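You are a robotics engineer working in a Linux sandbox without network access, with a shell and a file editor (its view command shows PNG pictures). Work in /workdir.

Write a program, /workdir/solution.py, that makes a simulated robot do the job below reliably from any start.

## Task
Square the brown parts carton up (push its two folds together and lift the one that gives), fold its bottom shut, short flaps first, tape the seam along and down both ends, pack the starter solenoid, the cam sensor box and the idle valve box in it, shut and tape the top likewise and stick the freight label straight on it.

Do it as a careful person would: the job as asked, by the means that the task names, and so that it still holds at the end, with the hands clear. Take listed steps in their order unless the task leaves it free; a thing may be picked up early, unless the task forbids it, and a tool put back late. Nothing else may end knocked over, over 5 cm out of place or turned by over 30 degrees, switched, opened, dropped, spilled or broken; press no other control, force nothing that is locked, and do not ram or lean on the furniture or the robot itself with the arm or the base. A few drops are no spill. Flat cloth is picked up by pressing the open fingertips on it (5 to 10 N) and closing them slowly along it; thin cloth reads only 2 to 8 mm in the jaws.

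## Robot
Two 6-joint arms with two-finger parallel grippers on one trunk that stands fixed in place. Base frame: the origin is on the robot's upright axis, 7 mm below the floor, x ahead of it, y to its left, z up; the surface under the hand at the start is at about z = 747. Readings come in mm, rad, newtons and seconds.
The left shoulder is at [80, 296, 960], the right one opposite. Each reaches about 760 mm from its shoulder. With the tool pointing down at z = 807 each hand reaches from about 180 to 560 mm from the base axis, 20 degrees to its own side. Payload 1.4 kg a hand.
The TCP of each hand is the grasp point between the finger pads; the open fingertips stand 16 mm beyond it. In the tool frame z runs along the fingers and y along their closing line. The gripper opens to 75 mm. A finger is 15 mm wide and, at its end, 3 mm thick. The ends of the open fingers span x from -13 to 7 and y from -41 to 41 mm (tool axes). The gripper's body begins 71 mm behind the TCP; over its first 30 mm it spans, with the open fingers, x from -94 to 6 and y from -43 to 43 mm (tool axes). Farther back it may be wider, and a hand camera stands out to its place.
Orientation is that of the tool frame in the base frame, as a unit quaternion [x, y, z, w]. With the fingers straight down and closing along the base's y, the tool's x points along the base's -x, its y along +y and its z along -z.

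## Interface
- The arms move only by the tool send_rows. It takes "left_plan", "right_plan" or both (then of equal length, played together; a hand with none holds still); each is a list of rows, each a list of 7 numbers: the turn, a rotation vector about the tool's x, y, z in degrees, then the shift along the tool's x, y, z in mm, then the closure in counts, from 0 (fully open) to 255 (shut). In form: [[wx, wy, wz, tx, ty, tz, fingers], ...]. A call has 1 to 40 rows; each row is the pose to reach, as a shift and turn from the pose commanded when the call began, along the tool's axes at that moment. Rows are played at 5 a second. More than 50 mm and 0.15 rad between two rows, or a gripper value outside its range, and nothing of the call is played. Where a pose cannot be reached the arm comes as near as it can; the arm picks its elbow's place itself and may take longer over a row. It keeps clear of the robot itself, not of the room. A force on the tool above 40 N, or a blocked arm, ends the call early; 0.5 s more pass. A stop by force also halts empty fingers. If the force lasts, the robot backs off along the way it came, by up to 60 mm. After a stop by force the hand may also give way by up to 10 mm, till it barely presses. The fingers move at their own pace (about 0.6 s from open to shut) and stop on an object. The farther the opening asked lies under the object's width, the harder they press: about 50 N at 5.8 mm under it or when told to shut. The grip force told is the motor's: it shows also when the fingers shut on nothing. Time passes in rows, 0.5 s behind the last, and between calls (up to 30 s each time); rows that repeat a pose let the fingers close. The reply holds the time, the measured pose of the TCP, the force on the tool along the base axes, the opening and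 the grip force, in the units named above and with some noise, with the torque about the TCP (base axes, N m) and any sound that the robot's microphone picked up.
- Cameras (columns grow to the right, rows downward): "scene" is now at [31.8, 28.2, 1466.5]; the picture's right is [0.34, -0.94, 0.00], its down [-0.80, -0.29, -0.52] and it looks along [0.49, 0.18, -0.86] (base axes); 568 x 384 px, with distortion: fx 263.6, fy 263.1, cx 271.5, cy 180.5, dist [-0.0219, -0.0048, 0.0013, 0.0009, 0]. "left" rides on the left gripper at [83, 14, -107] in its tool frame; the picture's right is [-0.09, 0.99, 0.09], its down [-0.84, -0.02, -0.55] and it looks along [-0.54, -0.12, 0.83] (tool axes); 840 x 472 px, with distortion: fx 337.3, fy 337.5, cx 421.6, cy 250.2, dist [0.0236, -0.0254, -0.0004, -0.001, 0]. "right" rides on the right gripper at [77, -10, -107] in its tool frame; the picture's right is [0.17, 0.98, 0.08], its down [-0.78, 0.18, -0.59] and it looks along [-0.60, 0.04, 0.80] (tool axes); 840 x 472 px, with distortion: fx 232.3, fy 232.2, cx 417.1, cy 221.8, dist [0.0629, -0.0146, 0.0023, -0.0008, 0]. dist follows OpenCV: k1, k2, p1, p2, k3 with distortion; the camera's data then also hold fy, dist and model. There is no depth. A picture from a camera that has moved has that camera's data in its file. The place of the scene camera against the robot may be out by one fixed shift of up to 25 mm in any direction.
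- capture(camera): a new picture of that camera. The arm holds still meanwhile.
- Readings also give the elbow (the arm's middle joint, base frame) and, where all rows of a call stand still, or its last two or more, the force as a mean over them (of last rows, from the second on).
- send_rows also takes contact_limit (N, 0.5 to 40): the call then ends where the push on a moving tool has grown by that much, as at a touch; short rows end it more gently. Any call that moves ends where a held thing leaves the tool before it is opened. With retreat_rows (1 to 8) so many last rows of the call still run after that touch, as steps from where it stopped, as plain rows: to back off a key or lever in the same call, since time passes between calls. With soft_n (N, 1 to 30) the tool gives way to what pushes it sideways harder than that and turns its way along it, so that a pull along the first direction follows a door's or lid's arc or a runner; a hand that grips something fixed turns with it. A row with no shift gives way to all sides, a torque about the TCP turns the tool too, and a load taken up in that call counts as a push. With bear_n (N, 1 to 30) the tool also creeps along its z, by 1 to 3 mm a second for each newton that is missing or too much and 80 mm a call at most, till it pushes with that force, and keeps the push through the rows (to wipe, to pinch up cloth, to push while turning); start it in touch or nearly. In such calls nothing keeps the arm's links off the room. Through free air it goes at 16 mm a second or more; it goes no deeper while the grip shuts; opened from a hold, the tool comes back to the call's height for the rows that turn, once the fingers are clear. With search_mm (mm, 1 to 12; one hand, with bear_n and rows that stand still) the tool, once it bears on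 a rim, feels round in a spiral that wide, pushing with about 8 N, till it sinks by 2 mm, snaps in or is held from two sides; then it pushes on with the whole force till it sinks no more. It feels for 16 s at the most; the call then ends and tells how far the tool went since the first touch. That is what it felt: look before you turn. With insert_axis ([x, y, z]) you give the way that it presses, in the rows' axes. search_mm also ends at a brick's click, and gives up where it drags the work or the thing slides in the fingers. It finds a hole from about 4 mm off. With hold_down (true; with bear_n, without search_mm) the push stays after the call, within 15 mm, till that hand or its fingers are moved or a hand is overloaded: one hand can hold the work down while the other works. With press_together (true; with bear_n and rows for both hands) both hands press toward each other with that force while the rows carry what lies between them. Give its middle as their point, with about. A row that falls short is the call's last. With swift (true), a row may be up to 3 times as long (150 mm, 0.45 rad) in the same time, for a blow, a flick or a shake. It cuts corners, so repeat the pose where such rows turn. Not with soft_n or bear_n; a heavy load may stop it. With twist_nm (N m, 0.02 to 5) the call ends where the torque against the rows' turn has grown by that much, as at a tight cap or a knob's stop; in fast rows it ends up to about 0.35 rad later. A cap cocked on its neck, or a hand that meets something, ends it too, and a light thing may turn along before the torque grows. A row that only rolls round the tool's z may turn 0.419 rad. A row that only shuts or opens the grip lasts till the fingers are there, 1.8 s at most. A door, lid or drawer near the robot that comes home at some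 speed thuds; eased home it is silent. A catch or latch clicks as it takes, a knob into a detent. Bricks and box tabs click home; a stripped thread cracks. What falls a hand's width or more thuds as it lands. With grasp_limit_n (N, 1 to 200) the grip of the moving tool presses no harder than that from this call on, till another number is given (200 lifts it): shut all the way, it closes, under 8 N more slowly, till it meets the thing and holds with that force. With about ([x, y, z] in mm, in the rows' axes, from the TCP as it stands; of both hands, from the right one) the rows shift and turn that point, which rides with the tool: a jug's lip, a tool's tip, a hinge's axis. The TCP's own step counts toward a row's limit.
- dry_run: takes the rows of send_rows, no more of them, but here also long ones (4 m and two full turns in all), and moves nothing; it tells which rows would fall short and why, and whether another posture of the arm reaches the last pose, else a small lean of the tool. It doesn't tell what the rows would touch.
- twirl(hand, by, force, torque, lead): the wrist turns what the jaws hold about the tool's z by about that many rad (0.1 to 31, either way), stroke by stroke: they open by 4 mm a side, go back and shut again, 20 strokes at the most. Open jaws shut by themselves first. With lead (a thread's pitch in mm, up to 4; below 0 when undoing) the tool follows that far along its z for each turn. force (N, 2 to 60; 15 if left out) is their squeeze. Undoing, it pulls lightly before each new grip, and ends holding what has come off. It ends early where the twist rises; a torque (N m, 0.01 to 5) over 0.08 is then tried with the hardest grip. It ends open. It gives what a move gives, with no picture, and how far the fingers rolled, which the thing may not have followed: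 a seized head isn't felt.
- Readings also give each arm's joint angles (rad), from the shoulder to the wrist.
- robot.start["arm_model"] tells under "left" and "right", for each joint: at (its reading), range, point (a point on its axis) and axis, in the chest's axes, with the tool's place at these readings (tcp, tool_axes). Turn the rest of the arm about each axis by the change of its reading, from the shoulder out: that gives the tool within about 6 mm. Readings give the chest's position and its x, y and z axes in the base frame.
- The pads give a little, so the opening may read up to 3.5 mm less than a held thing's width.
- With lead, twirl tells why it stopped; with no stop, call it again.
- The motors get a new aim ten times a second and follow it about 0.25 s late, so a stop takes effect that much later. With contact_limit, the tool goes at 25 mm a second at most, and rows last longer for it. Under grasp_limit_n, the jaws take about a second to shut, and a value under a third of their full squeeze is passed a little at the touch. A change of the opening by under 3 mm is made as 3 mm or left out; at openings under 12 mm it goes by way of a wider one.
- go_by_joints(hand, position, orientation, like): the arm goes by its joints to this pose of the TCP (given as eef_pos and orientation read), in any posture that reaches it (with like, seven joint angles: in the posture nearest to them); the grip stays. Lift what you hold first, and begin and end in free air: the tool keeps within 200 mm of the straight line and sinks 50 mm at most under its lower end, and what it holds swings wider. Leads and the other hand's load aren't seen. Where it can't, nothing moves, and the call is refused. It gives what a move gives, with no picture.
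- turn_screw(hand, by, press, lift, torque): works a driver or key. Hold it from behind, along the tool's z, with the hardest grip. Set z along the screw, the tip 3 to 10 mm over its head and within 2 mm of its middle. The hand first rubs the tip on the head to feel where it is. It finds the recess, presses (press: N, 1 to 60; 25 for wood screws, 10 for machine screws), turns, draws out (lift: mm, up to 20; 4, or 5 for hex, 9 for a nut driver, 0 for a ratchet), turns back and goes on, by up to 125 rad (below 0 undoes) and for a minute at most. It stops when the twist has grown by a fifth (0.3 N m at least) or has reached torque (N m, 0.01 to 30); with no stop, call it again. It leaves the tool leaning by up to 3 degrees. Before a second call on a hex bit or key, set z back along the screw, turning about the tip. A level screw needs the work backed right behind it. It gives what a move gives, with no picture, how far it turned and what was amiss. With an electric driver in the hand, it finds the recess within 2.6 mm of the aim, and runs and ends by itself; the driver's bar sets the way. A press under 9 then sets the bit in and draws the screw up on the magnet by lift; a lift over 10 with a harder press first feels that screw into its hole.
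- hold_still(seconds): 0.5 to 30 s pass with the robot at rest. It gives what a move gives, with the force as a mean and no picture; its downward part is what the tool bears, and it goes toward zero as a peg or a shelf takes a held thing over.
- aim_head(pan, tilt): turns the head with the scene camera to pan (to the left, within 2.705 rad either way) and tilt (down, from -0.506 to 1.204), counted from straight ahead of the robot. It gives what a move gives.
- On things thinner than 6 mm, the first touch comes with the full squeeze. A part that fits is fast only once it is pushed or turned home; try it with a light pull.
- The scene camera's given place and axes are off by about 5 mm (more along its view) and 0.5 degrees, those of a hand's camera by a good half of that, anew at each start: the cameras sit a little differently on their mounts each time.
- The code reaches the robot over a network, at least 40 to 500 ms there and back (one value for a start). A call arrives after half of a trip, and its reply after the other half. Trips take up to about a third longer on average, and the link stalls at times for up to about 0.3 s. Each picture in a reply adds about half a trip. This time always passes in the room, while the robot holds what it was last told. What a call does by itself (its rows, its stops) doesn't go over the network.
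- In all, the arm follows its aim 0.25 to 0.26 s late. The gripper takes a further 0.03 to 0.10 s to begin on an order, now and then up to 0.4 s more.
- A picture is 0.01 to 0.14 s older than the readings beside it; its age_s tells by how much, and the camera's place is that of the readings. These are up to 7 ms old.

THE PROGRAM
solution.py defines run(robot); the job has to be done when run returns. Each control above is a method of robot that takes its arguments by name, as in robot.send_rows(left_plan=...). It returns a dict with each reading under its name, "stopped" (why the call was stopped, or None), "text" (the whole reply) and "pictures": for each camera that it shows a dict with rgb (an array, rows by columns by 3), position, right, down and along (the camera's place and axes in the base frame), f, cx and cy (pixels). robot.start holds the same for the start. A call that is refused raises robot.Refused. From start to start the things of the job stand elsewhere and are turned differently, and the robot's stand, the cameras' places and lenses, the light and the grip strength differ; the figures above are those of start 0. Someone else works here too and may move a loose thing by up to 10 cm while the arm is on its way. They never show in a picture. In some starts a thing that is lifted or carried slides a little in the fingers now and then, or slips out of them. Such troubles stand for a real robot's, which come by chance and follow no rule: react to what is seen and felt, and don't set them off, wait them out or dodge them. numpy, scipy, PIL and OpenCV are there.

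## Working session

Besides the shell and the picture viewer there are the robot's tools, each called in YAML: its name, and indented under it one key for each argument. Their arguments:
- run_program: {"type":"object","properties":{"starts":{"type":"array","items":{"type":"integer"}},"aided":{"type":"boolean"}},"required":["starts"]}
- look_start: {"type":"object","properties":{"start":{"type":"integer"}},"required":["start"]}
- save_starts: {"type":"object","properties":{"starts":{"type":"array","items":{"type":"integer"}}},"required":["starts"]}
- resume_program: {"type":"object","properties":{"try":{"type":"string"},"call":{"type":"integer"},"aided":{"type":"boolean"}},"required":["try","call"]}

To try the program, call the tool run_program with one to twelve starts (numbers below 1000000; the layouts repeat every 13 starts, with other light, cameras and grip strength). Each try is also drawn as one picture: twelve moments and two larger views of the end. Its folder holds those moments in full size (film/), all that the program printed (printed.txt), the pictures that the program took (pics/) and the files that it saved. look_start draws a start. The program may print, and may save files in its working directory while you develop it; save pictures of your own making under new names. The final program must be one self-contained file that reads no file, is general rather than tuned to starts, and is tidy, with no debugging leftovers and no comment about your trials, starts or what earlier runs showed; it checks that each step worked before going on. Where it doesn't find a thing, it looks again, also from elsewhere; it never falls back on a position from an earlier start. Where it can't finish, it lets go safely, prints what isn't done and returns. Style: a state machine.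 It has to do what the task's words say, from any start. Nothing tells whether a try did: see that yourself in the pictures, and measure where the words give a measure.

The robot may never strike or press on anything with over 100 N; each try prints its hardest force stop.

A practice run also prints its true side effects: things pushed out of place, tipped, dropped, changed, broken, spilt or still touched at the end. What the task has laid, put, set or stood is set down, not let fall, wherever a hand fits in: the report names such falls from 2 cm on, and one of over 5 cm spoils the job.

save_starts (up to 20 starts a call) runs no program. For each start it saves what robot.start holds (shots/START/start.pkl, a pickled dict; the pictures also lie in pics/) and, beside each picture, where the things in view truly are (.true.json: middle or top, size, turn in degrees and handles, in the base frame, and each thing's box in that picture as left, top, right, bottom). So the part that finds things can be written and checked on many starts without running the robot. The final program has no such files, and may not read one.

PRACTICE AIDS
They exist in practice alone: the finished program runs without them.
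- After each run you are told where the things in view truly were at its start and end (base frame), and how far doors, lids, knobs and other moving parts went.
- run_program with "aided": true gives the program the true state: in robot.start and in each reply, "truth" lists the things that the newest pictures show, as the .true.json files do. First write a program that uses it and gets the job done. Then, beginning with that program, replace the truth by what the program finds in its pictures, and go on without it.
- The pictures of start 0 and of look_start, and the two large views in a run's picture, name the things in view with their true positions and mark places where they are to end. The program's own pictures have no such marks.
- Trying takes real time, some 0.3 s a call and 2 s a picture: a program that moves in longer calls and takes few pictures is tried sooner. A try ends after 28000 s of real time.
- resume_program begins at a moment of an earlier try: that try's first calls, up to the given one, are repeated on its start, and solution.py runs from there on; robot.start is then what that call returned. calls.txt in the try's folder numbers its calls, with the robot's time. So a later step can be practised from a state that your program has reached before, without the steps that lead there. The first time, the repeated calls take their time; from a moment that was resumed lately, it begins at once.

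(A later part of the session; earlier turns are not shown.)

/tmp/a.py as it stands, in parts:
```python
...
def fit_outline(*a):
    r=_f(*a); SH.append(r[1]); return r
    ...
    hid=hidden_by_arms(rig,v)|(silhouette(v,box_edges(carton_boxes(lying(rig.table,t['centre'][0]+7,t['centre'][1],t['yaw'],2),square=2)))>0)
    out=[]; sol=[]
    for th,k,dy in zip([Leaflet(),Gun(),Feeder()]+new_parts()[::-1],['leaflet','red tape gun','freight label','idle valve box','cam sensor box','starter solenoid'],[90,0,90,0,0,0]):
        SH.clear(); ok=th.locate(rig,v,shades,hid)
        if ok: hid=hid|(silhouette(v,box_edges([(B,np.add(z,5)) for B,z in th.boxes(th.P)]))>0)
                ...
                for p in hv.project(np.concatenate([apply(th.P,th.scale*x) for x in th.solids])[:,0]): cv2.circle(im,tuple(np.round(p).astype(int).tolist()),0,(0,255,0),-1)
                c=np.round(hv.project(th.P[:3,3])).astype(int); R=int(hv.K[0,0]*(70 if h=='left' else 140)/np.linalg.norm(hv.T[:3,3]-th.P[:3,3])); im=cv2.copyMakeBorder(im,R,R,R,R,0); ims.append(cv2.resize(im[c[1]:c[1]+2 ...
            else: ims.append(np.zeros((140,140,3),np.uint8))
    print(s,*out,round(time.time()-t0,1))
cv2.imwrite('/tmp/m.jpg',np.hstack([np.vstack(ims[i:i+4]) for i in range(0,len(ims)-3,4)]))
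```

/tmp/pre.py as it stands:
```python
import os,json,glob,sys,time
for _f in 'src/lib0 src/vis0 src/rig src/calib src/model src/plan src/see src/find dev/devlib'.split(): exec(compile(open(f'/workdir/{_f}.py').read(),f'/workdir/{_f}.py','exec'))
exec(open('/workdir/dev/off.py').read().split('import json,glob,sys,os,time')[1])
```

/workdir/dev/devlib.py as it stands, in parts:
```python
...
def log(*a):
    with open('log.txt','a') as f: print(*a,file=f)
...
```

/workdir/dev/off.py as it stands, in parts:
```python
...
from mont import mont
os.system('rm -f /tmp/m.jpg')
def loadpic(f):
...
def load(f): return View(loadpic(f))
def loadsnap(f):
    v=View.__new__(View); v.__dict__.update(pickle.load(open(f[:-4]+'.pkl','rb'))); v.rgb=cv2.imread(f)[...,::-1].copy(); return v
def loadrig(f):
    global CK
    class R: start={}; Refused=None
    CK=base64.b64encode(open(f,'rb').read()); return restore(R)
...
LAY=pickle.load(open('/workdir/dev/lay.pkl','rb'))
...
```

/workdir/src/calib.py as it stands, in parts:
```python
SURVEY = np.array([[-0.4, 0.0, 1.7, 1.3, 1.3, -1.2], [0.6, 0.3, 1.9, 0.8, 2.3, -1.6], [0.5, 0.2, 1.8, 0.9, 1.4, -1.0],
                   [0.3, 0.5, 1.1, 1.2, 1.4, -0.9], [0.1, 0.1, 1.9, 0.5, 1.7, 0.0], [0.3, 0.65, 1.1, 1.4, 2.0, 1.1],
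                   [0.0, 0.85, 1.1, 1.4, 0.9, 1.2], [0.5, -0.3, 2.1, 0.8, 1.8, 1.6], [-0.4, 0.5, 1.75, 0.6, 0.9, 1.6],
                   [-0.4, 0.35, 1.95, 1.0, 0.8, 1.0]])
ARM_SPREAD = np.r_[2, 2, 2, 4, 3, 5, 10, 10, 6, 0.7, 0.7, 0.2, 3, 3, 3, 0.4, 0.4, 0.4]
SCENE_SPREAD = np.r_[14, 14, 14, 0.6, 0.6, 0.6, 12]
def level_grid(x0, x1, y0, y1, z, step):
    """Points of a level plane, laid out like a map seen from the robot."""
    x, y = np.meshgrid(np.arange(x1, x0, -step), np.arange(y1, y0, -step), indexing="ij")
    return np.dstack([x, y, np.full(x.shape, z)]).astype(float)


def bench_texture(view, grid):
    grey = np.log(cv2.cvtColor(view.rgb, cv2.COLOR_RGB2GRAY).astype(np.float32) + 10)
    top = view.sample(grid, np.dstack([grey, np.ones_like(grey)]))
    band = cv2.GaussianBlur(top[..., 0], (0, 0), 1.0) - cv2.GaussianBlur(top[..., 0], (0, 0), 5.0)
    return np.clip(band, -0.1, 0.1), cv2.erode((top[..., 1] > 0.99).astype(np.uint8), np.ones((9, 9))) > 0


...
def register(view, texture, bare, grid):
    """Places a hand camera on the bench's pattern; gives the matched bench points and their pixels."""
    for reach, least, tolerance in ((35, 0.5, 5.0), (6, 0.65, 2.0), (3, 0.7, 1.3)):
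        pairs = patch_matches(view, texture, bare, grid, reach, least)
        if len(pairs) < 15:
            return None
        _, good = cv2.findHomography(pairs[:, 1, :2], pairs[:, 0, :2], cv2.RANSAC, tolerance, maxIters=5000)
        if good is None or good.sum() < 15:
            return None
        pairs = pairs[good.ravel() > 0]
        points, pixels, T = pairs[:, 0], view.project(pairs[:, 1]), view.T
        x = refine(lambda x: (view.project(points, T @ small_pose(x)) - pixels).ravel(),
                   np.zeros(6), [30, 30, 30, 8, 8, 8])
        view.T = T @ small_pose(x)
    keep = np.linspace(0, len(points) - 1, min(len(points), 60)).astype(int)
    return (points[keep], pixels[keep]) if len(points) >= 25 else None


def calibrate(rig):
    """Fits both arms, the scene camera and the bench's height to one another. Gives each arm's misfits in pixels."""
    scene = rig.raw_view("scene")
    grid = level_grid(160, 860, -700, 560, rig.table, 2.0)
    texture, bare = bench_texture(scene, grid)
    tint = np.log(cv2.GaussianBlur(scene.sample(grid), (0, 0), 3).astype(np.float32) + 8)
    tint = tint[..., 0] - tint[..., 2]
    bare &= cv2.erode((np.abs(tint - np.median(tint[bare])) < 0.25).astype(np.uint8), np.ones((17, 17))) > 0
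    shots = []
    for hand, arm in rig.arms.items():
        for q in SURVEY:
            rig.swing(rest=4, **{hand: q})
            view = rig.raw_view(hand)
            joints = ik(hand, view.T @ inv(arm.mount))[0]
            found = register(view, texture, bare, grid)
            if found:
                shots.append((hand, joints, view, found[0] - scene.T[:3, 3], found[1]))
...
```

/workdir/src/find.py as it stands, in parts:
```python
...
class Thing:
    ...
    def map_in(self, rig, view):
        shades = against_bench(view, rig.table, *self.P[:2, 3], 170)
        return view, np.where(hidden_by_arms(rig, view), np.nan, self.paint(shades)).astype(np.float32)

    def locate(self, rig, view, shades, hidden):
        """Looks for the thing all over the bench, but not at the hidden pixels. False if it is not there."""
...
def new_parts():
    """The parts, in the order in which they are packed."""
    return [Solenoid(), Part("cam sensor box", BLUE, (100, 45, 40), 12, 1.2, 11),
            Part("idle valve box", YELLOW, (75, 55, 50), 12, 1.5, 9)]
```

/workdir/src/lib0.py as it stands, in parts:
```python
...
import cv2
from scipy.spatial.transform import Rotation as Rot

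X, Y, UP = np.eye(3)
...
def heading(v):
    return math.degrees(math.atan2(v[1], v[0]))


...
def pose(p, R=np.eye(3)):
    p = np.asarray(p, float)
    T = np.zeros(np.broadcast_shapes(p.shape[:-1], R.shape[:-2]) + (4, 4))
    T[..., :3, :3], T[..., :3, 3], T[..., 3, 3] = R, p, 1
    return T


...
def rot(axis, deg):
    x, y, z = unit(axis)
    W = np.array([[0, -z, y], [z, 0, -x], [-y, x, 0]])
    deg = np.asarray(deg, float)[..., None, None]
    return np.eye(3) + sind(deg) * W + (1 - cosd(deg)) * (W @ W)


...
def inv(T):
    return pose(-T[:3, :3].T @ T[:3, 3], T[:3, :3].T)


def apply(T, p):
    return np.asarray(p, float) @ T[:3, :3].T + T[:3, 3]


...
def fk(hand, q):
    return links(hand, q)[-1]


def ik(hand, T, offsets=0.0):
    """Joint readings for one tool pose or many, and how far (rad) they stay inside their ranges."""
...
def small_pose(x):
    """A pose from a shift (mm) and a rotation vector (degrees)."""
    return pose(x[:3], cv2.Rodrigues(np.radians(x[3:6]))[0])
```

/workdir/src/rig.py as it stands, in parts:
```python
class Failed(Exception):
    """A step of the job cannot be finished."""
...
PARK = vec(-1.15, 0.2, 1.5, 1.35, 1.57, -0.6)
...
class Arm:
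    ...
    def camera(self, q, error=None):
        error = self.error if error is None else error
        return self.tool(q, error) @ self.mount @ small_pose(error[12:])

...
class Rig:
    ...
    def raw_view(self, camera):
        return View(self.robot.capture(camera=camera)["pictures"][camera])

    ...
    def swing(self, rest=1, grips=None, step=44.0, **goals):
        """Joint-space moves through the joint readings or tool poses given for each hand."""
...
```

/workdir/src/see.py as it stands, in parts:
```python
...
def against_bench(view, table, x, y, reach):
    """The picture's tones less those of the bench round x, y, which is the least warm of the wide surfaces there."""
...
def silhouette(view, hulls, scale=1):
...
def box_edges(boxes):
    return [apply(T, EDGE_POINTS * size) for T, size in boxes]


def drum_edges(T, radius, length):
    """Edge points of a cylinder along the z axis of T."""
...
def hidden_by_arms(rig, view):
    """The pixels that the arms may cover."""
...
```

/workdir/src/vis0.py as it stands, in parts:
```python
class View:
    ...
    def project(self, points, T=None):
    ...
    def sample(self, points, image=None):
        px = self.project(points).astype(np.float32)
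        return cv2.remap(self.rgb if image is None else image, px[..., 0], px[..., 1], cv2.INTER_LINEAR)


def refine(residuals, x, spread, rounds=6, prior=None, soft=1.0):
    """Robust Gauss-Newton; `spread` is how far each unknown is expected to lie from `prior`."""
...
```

```bash
cd /workdir; ls runs/078_start0/pics | head -8; cat > /tmp/b.py <<'E'
exec(open('/tmp/pre.py').read())
ims=[]
for s in [0,1,2,3,4,5,6,7,9,10,11,12]:
    rig,_=loadrig(f'runs/078_start{s}/ck_cal.pkl')
    v=loadsnap(glob.glob(f'runs/078_start{s}/s_*_m.png')[0]); g=level_grid(100,900,-800,700,rig.table,3.6)
    im=v.sample(g)[...,::-1].copy()
    for x in range(200,900,100):
        for y in range(-700,700,100): cv2.circle(im,(int((700-y)/3.6),int((900-x)/3.6)),1+(y==0 or x==300),(0,0,255),-1)
    cv2.putText(im,str(s),(5,20),0,.7,(0,255,255),2); ims.append(im)
cv2.imwrite('/tmp/m.jpg',np.vstack([np.hstack(ims[i:i+4]) for i in (0,4,8)]))
E
python3 /tmp/b.py
```

```text
000_left.json
000_left.png
000_right.json
000_right.png
000_scene.json
000_scene.png
004_scene.json
004_scene.png
```

View /tmp/m.jpg

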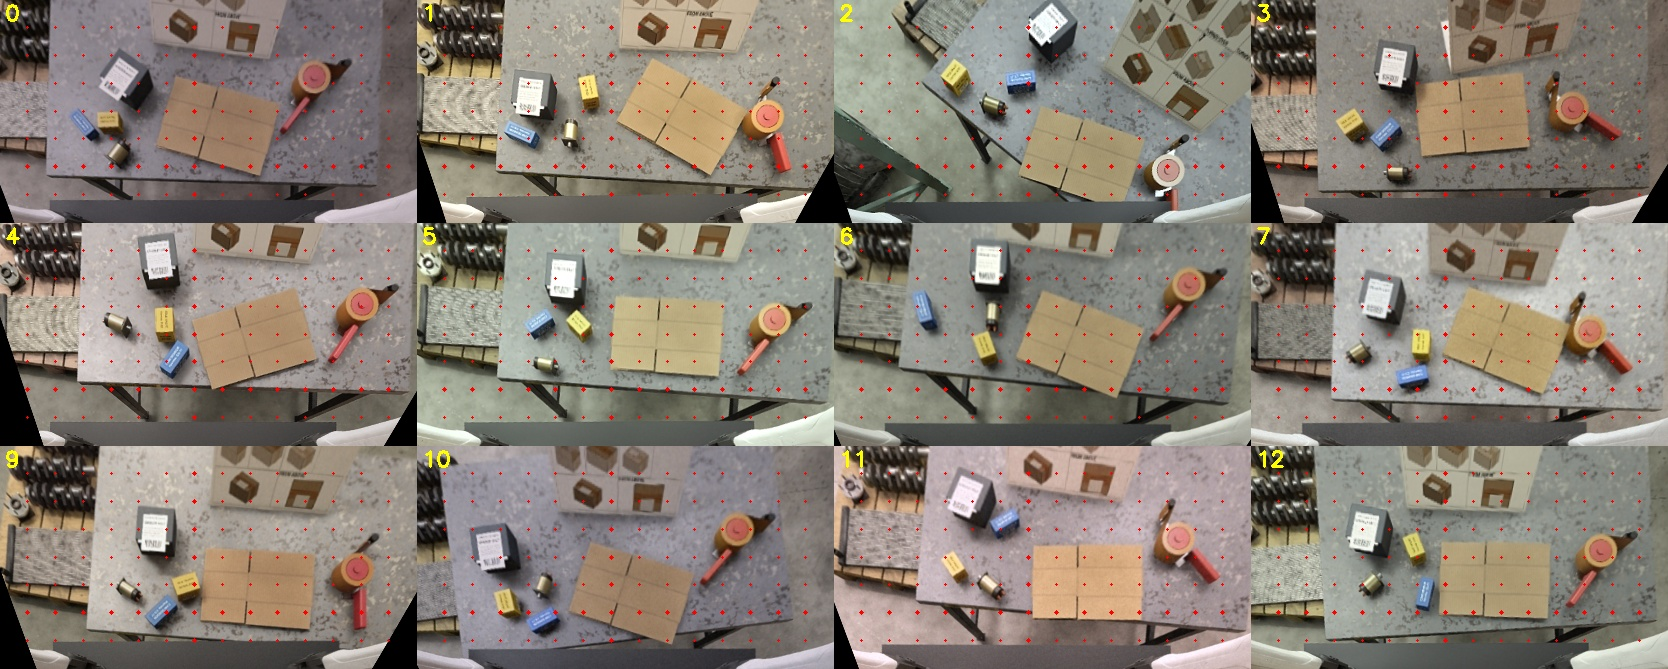

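```bash
cd /workdir; cat > /tmp/b.py <<'E'
exec(open('/tmp/pre.py').read())
src=open('src/calib.py').read().replace("return (points[keep], pixels[keep])","return (points, pixels)"); exec(src)
ims=[]; ALL={}
for s in [0,1,2,3,4,5,6,7,9,10,11,12]:
    rig,_=loadrig(f'runs/078_start{s}/ck_cal.pkl'); fs=sorted(glob.glob(f'runs/078_start{s}/pics/*.png'))
    scene=load([f for f in fs if 'scene' in f][2]); grid=level_grid(160,860,-700,560,742.,2.0); texture,bare=bench_texture(scene,grid)
    tint = np.log(cv2.GaussianBlur(scene.sample(grid), (0, 0), 3).astype(np.float32) + 8); tint = tint[..., 0] - tint[..., 2]
    bare &= cv2.erode((np.abs(tint - np.median(tint[bare])) < 0.25).astype(np.uint8), np.ones((17, 17))) > 0
    pts=[]
    for f in [f for f in fs[3:] if 'scene' not in f][:20]:
        r=register(load(f),texture,bare,grid)
        if r: pts.append(r[0])
    ALL[s]=pts; p=np.concatenate(pts)[:,:2]; n=(np.linalg.norm(p[:,None]-p,axis=2)<35).sum(1)
    im=scene.sample(level_grid(100,900,-800,700,742,3.6))[...,::-1].copy(); px=lambda p:np.column_stack([(700-p[:,1])/3.6,(900-p[:,0])/3.6]).astype(np.int32)
    for q in px(p): cv2.circle(im,tuple(q.tolist()),0,(0,0,255),-1)
    cv2.polylines(im,[cv2.convexHull(px(p[n>=5]))],True,(0,255,0)); ims.append(im)
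pickle.dump(ALL,open('/tmp/inl.pkl','wb'))
cv2.imwrite('/tmp/m.jpg',np.vstack([np.hstack(ims[i:i+4]) for i in (0,4,8)]))
E
time python3 /tmp/b.py
```

```text
real	1m29.560s
user	1m25.835s
sys	0m3.969s
```

View /tmp/m.jpg

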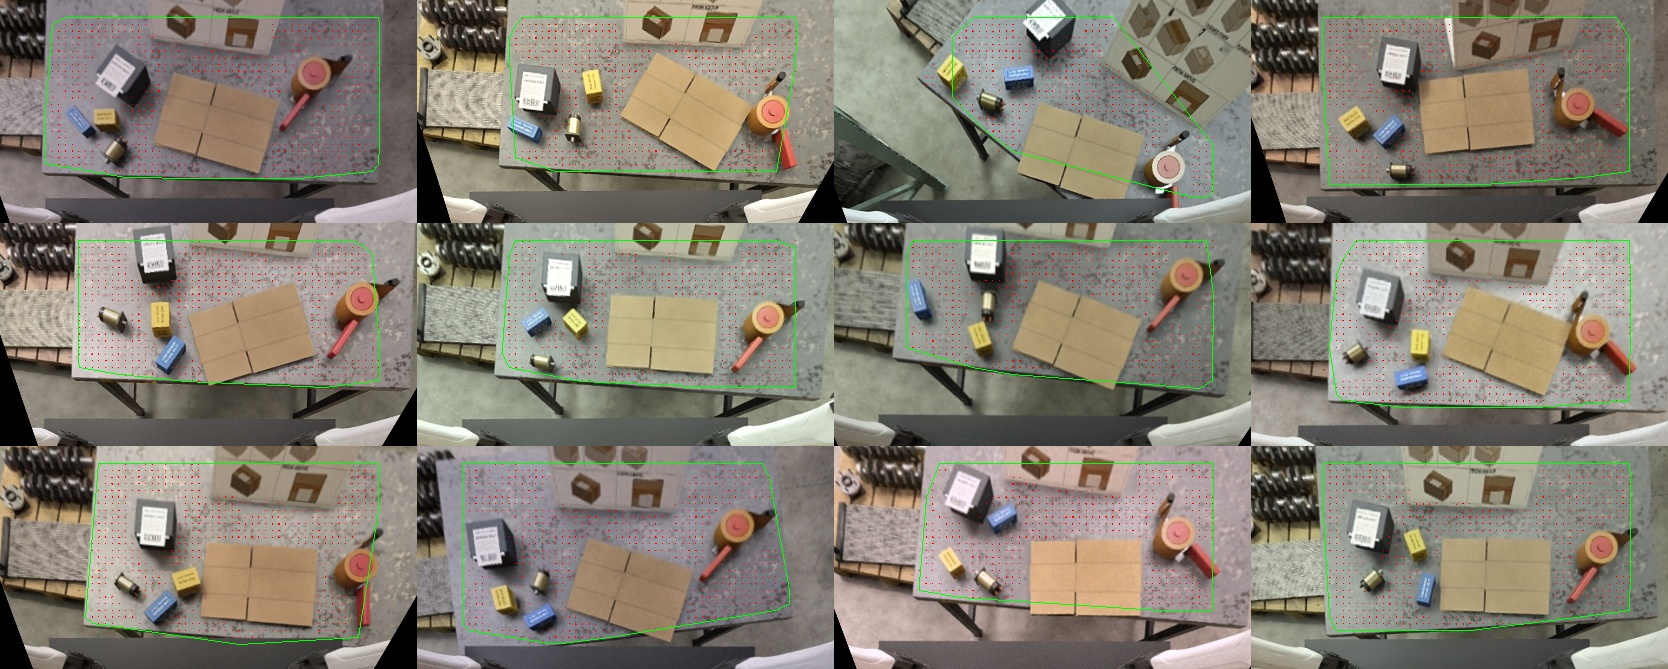

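```bash
cd /workdir; python3 - <<'E'
s=open('src/calib.py').read()
s=s.replace('''    keep = np.linspace(0, len(points) - 1, min(len(points), 60)).astype(int)
    return (points[keep], pixels[keep]) if len(points) >= 25 else None''','''    return (points, pixels) if len(points) >= 25 else None''')
a=s.index("    shots = []")
s=s[:a]+'''    shots, matched = [], []
    for hand, arm in rig.arms.items():
        for q in SURVEY:
            rig.swing(rest=4, **{hand: q})
            view = rig.raw_view(hand)
            joints = ik(hand, view.T @ inv(arm.mount))[0]
            found = register(view, texture, bare, grid)
            if found:
                matched.append(found[0] - scene.T[:3, 3])
                some = np.linspace(0, len(found[0]) - 1, min(len(found[0]), 60)).astype(int)
                shots.append((hand, joints, view, matched[-1][some], found[1][some]))
        rig.swing(rest=0, **{hand: PARK})
        if sum(shot[0] == hand for shot in shots) < 5:
            raise Failed(f"the {hand} hand's camera does not make out the bench")

    def on_bench(x, rays):
        eye, rays = scene.T[:3, 3] + x[:3], rays @ small_pose(x)[:3, :3].T
        return eye + rays * ((rig.table + x[6] - eye[2]) / rays[:, 2:])

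    def misfits(x):
        errors = {"left": x[7:25], "right": x[25:]}
        return 0.4 * np.concatenate([view.project(on_bench(x, rays), rig.arms[hand].camera(joints, errors[hand])) - pixels
                                     for hand, joints, view, rays, pixels in shots]).ravel()

    x = refine(misfits, np.zeros(43), np.r_[SCENE_SPREAD, ARM_SPREAD, ARM_SPREAD], rounds=10, soft=0.4)
    points = on_bench(x, np.concatenate(matched))[:, :2]
    crowded = cKDTree(points).query_ball_point(points, 35, return_length=True) >= 5
    rig.outline = cv2.convexHull(points[crowded].astype(np.float32))
    rig.scene_error, rig.table = x[:6], rig.table + x[6]
    rig.arms["left"].error, rig.arms["right"].error = x[7:25], x[25:]
'''
s=s.replace('''"""Fits both arms, the scene camera and the bench's height to one another. Gives each arm's misfits in pixels."""''','''"""Fits both arms, the scene camera and the bench's height to one another, and finds the bench's outline."""''')
open('src/calib.py','w').write(s)
s=open('src/lib0.py').read().replace("from scipy.spatial.transform","from scipy.spatial import cKDTree\nfrom scipy.spatial.transform"); open('src/lib0.py','w').write(s)
s=open('/tmp/a.py').read()
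s=s.replace("    out=[]; sol=[]","""    out=[]; p=np.concatenate(pickle.load(open('/tmp/inl.pkl','rb'))[s]); p=p[cKDTree(p).query_ball_point(p,35,return_length=True)>=5]; p[:,:2]+=rig.scene_error[:2]; p[:,2]=rig.table; off=silhouette(v,[np.vstack([p,p+60*UP])])==0""").replace("ok=th.locate(rig,v,shades,hid)","ok=th.locate(rig,v,shades,hid|(off&isinstance(th,Part)))")
s=s.replace("(140,140)","(140,140)").replace("print(s,*out,","print(s,out[1],out[-1],")
open('/tmp/a.py','w').write(s)
E
python3 /tmp/a.py; python3 -c "
import cv2,numpy as np
m=cv2.imread('/tmp/m.jpg'); g=cv2.resize(m[:140],None,fx=2,fy=2,interpolation=cv2.INTER_CUBIC); cv2.imwrite('/tmp/m.jpg',np.vstack([g[:,:1680],g[:,1680:],m[420:]]))"
```

```text
0 red[-9 9 1]1.32/0.8>[0 0 1]0.7 sta[-7 2 24 -7]1.88/0.7>[1 8 0 -5]0.8 0.9
1 red[10 -3 0]1.25/0.8>[-1 0 0]0.7 sta[-3 5 -176 4]1.51/0.8>[8 0 1 -2]0.8 0.8
2 red[5 -21 -2]0.77/0.2>[-19 20 0]0.6 sta[-8 8 -4 3]1.95/0.9>[-2 0 -1 5]0.8 0.8
3 red[7 -9 -4]1.27/0.5>[-8 1 1]0.8 sta[2 6 -5 -2]1.74/1.0>[0 -1 0 -4]0.9 0.8
4 red[2 -5 0]1.31/0.5>[-4 5 1]0.4 sta[2 6 177 -5]1.64/0.8>[-1 0 -1 -9]0.8 0.9
5 red[1 1 -1]1.24/0.6>[-7 7 0]0.7 sta[-4 8 175 6]1.64/0.9>[-2 3 -3 -9]0.6 0.9
6 red[-12 -3 1]1.29/0.9>[-1 2 1]0.8 sta[152 323 -180 -2]1.67/1.0>[0 0 0 -2]0.0 0.8
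7 red[4 -5 1]1.16/0.5>[-7 4 1]0.9 sta[-10 -3 -5 1]1.91/0.9>[9 10 1 -4]0.6 0.8
9 red[9 -9 -1]1.29/0.8>[-2 2 0]0.7 sta[-11 168 -58 10]1.91/0.8>[0 1 -60 10]0.3 0.8
10 red[-13 -6 0]1.28/0.8>[-4 8 1]0.8 sta[-13 -2 -171 1]1.85/1.0>[-4 2 2 1]0.9 0.8
11 red[-7 -1 -1]1.06/1.0>[-1 -1 0]0.7 sta[3 10 -1 -2]1.60/0.9>[-1 1 -2 -3]0.8 0.8
12 red[2 -2 1]1.31/0.8>[-4 3 1]0.7 sta[4 -4 8 2]1.78/0.9>[1 2 1 -4]0.8 0.8
```

View /tmp/m.jpg

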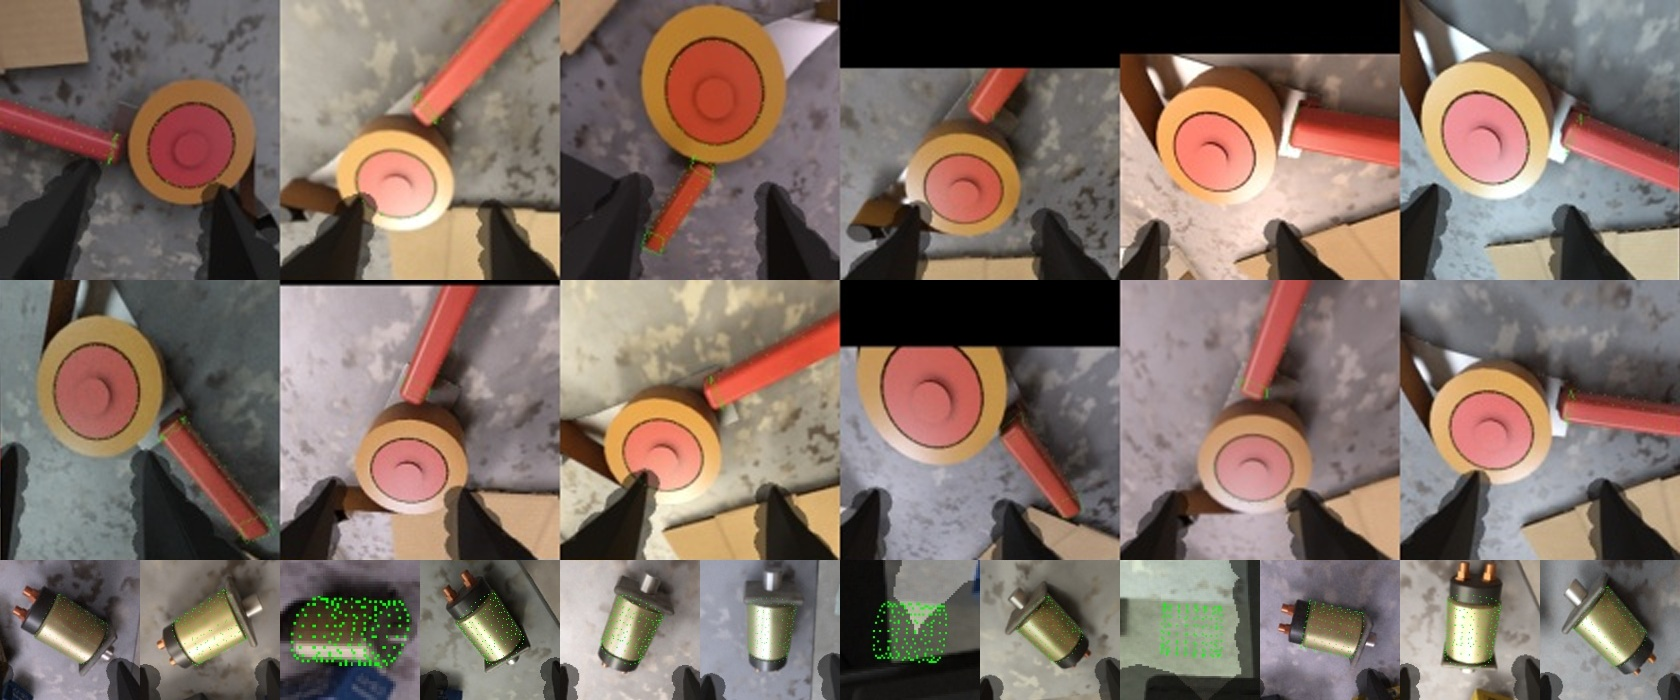

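```bash
cd /workdir; cat >> /tmp/pre.py <<'E'
def athand(rig,hv,h):
    a=rig.arms[h]; Tt=hv.T@inv(small_pose(a.error[12:]))@inv(a.mount); Tr=fk(h,a.joints(Tt)[0])
    rig.reading.update({h+'_eef_pos':Tr[:3,3],h+'_orientation':Rot.from_matrix(Tr[:3,:3]).as_quat()})
E
cat > /tmp/b.py <<'E'
exec(open('/tmp/pre.py').read())
R=[]; ims=[]
for s in [0,1,2,3,4,5,6,7,9,10,11,12]:
    rig,_=loadrig(f'runs/078_start{s}/ck_cal.pkl'); T=LAY[s]
    v=loadsnap(glob.glob(f'runs/078_start{s}/s_*_m.png')[0]); sh=against_bench(v,rig.table,500,-100,300)
    b=new_parts()[1]; b.locate(rig,v,sh,hidden_by_arms(rig,v))
    g=Gun(); g.locate(rig,v,sh,hidden_by_arms(rig,v)); v2=loadsnap(glob.glob(f'runs/078_start{s}/s_*_r.png')[0]); m2=g.map_in(rig,v2)
    hv=loadsnap(glob.glob(f'runs/078_start{s}/s_*_red.png')[0]); athand(rig,hv,'right'); m=g.map_in(rig,hv); g.fit(rig,[m],0)
    def shape(x):
        P=pose(g.P[:3,3]+[x[0],x[1],0],rot(UP,x[2])@g.P[:3,:3])
        return [apply(P,q) for q in [drum_edges(pose([43.5,10.5,25+x[3]]),37+x[4],.1),*box_edges([(pose([-82+x[5],-16+x[6],x[7]]),(133,24+x[8],30+x[9]))])]]
    x,share=fit_outline([m,m2],shape,np.zeros(10),[10,10,5,4,1,4,3,8,3,8],(8,5,3,2.5,2.5)); R.append(x); print(s,x,round(share,2),round(heading(g.P[:3,0])+x[2]-T['red tape gun']['yaw'],1))
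    u,w=np.meshgrid(np.linspace(-170,110,280),np.linspace(70,-70,140)); G=apply(g.P,np.dstack([u,w,0*u+25]))
    im=v.sample(G)[...,::-1].copy(); cv2.circle(im,(213,60),37,(0,255,0)); ims.append(np.vstack([im,np.dstack([255*np.nan_to_num(v.sample(G,g.sight[1].astype(np.float32)))]*3).astype(np.uint8)]))
print(np.median(R,0))
cv2.imwrite('/tmp/m.jpg',np.vstack([np.hstack(ims[:6]),np.hstack(ims[6:])]))
E
python3 /tmp/b.py
```

```text
0 [-0.2 -0.1 -0.2 -0.5  0.1  1.1 -0.2 -2.  -0.5 -0.1] 0.77 1.0
1 [-3.1 -1.7  0.1  3.8 -0.4  2.8  1.3 -0.4 -2.2 -6.7] 0.7 0.5
2 [ 0.3  2.   0.8  6.4 -2.5 -3.6 -0.9 -1.  -0.9 -2.2] 0.79 0.4
3 [ 0.2  0.8  0.2 -2.9 -0.3 -0.1  2.2 -4.4 -3.   2.5] 0.91 1.4
4 [ -6.6   6.2   0.1   0.5   0.3  11.3  -1.3   3.    1.8 -12.4] 0.78 0.7
5 [-1.1  0.4 -1.4  3.3 -0.3  2.9 -2.4  0.6 -2.5 -4.3] 0.87 -1.1
6 [-0.9  0.1 -1.1  4.2 -0.5  2.6 -3.2  4.3 -1.8 -5.4] 0.87 -0.9
7 [ 0.6  0.2  0.4 -0.6  0.3 -0.4  0.3 -2.  -1.3  0.1] 0.94 0.8
9 [-2.3 -1.9 -0.1  5.7 -0.6  3.4  0.2  0.8 -3.3  0.6] 0.73 -0.5
10 [-0.1 -0.4 -0.8  2.2 -0.4  2.6 -3.   2.2 -2.7  0.3] 0.79 -0.6
11 [ 0.6  0.2  0.5  0.   0.6  0.8  0.8 -2.3 -0.7 -2.5] 0.85 0.1
12 [-1.  -0.5 -0.6  3.4 -0.4  2.1 -1.   1.8 -1.1 -6.3] 0.84 0.2
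[-0.5  0.1 -0.   2.8 -0.4  2.3 -0.5  0.1 -1.5 -2.4]
```

View /tmp/m.jpg

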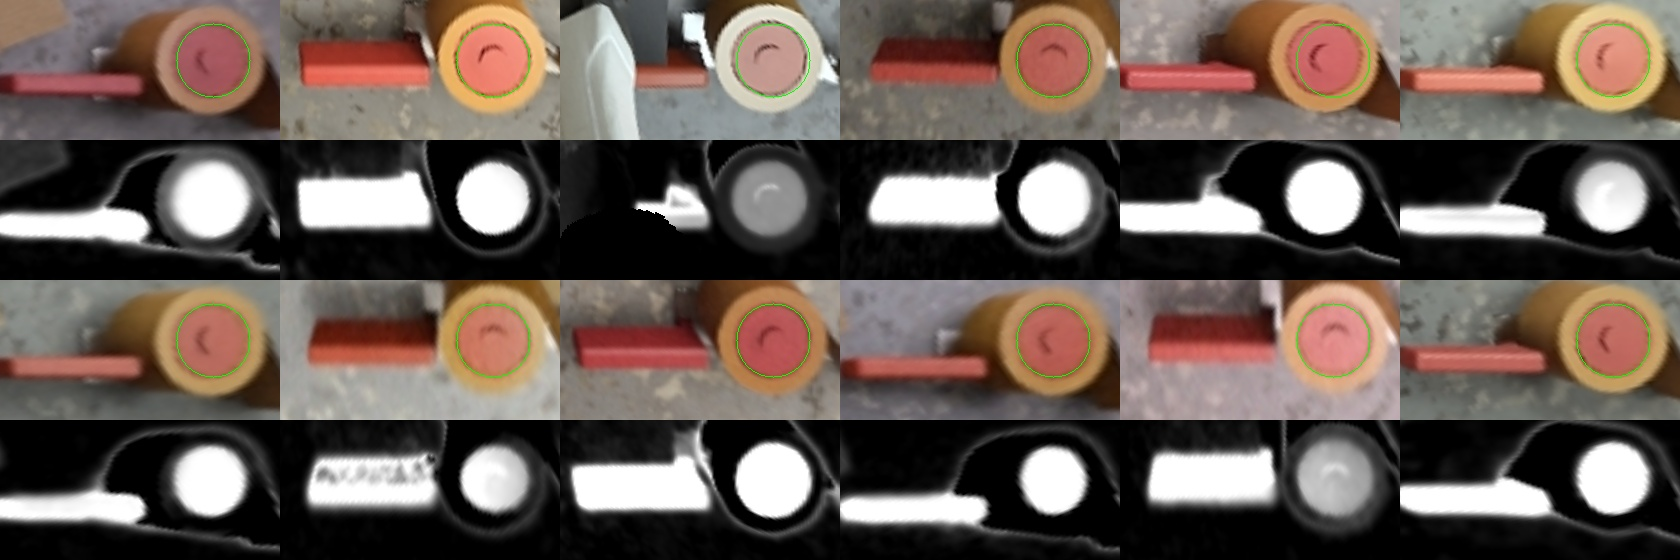

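```bash
cd /workdir; grep -h "pinched" runs/0{29,34,68,69,70}*/log.txt | grep -o " o[0-9.]*" | tr -d '\n'; echo; grep -l STOP runs/0{29,34,56,57,64,66,68,69,70,72,73,76,77}*/log.txt; grep -h "STOP\|NOTE" runs/0[2-7]*/log.txt | cut -d' ' -f3- | cut -c1-150 | sed 's/[0-9.]\+/N/g' | sort | uniq -c | sort -rn | head -12; grep -h "gripped\|'up'" runs/0{66,72,76}*/log.txt | cut -c1-150; grep -h "^[0-9]* \[" runs/072*/log.txt | cut -c1-100
```

```text
 o2.6 o2.6 o2.6 o2.6 o3.8 o2.6
runs/077_start8/log.txt
     22 ['heard: rip']
     13 ['stops so far: N, the hardest at N N']
      9 ['heard: snap']
      6 ['left hand out of reach, approached as far as the arm can: row N (row N: the arm would meet the other arm; short by N mm and N rad)']
      3 ['the left forearm leant on something, up to N N']
      3 ['heard: rip, rip, rip']
      3 ['heard: rip, rip']
      2 stopped in row N (left hand): the arm was blocked (hand on something outside); the commanded pose is now the measured one
      2 ['stops so far: N']
      2 ['heard: snap, rip']
      1 stopped in row N (left hand): the force on the tool passed its limit at N N (the readings are from after the stop); the commanded pose is now the me
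      1 stopped in row N (left hand): the arm was blocked; the commanded pose is now the measured one
263 gripped l[424 141 769] d[-1 0 -1] r[0 0 0] F[0 0 0] o53.4 W=89.9 bb=90 fb=90 lb=90 rb=90 |[334 -26 785] y1 t90
277 gripped l[318 142 761] d[-1 1 -1] r[0 0 0] F[0 1 0] o43.2 W=89.9 bb=90 fb=90 lb=90 rb=90 |[334 -27 785] y1 t90
291 gripped l[329 270 763] d[-2 0 1] r[0 0 0] F[0 0 0] o42.3 W=89.9 fb=90 lb=90 rb=90 |[334 -27 785] y1 t90
422 gripped r[442 -505 764] d[2 -1 1] r[0 -1 0] F[0 0 0] o21.8 W=89.9 bb=90 fb=90 lb=90 rb=90 bt=45 ft=45 lt=87 rt=87 |[527 -54 785] y-42 t90
473 ('up', [], [542.0, 132.0, 880.0], -69.0, 44) r[512 118 924] d[-1 1 -5] r[0 0 0] F[0 0 -1] W=89.9 bt=90 ft=90 lt=90 |[533 -17 785] y-39 t90
430 [-165 -48 12] [-162 -1 -45] [38 2 3] []
431 [-130 -48 12 5] [-128 -1 -48] [36 2 4] ['rip']
432 [-130 -25 12 5] [-127 0 -29] [36 2 4] ['rip']
433 [-130 0 12 5] [-127 1 -5] [36 2 4] ['rip']
434 [-134 0 12] [-133 0 2] [38 1 3] []
435 [-109 30 35] [-106 -2 29] [43 -3 1] []
437 [-110 23 35] [-108 -2 28] [43 -3 1] []
438 [-110 12 35 0 6] [-106 0 11] [43 -3 1] ['rip']
439 [-75 12 35 1 8] [-72 -1 9] [40 -3 3] ['rip']
442 [85 12 45 1 8] [92 -1 10] [717 -350 150] ['rip', 'rip', 'rip']
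446 [98 12 50 1 6] [104 -2 10] [11 -30 2] ['rip']
447 [136 -6 54] [138 -2 -2] [12 -30 2] []
448 [133 -12 54] [136 -1 -8] [12 -30 2] []
449 [130 -12 54 -5] [129 -1 -8] [14 -29 0] ['rip']
450 [130 -58 54 -5] [129 -3 -52] [14 -29 0] ['rip']
451 [175 60 45] [175 -2 61] [12 -29 2] ['snap']
```

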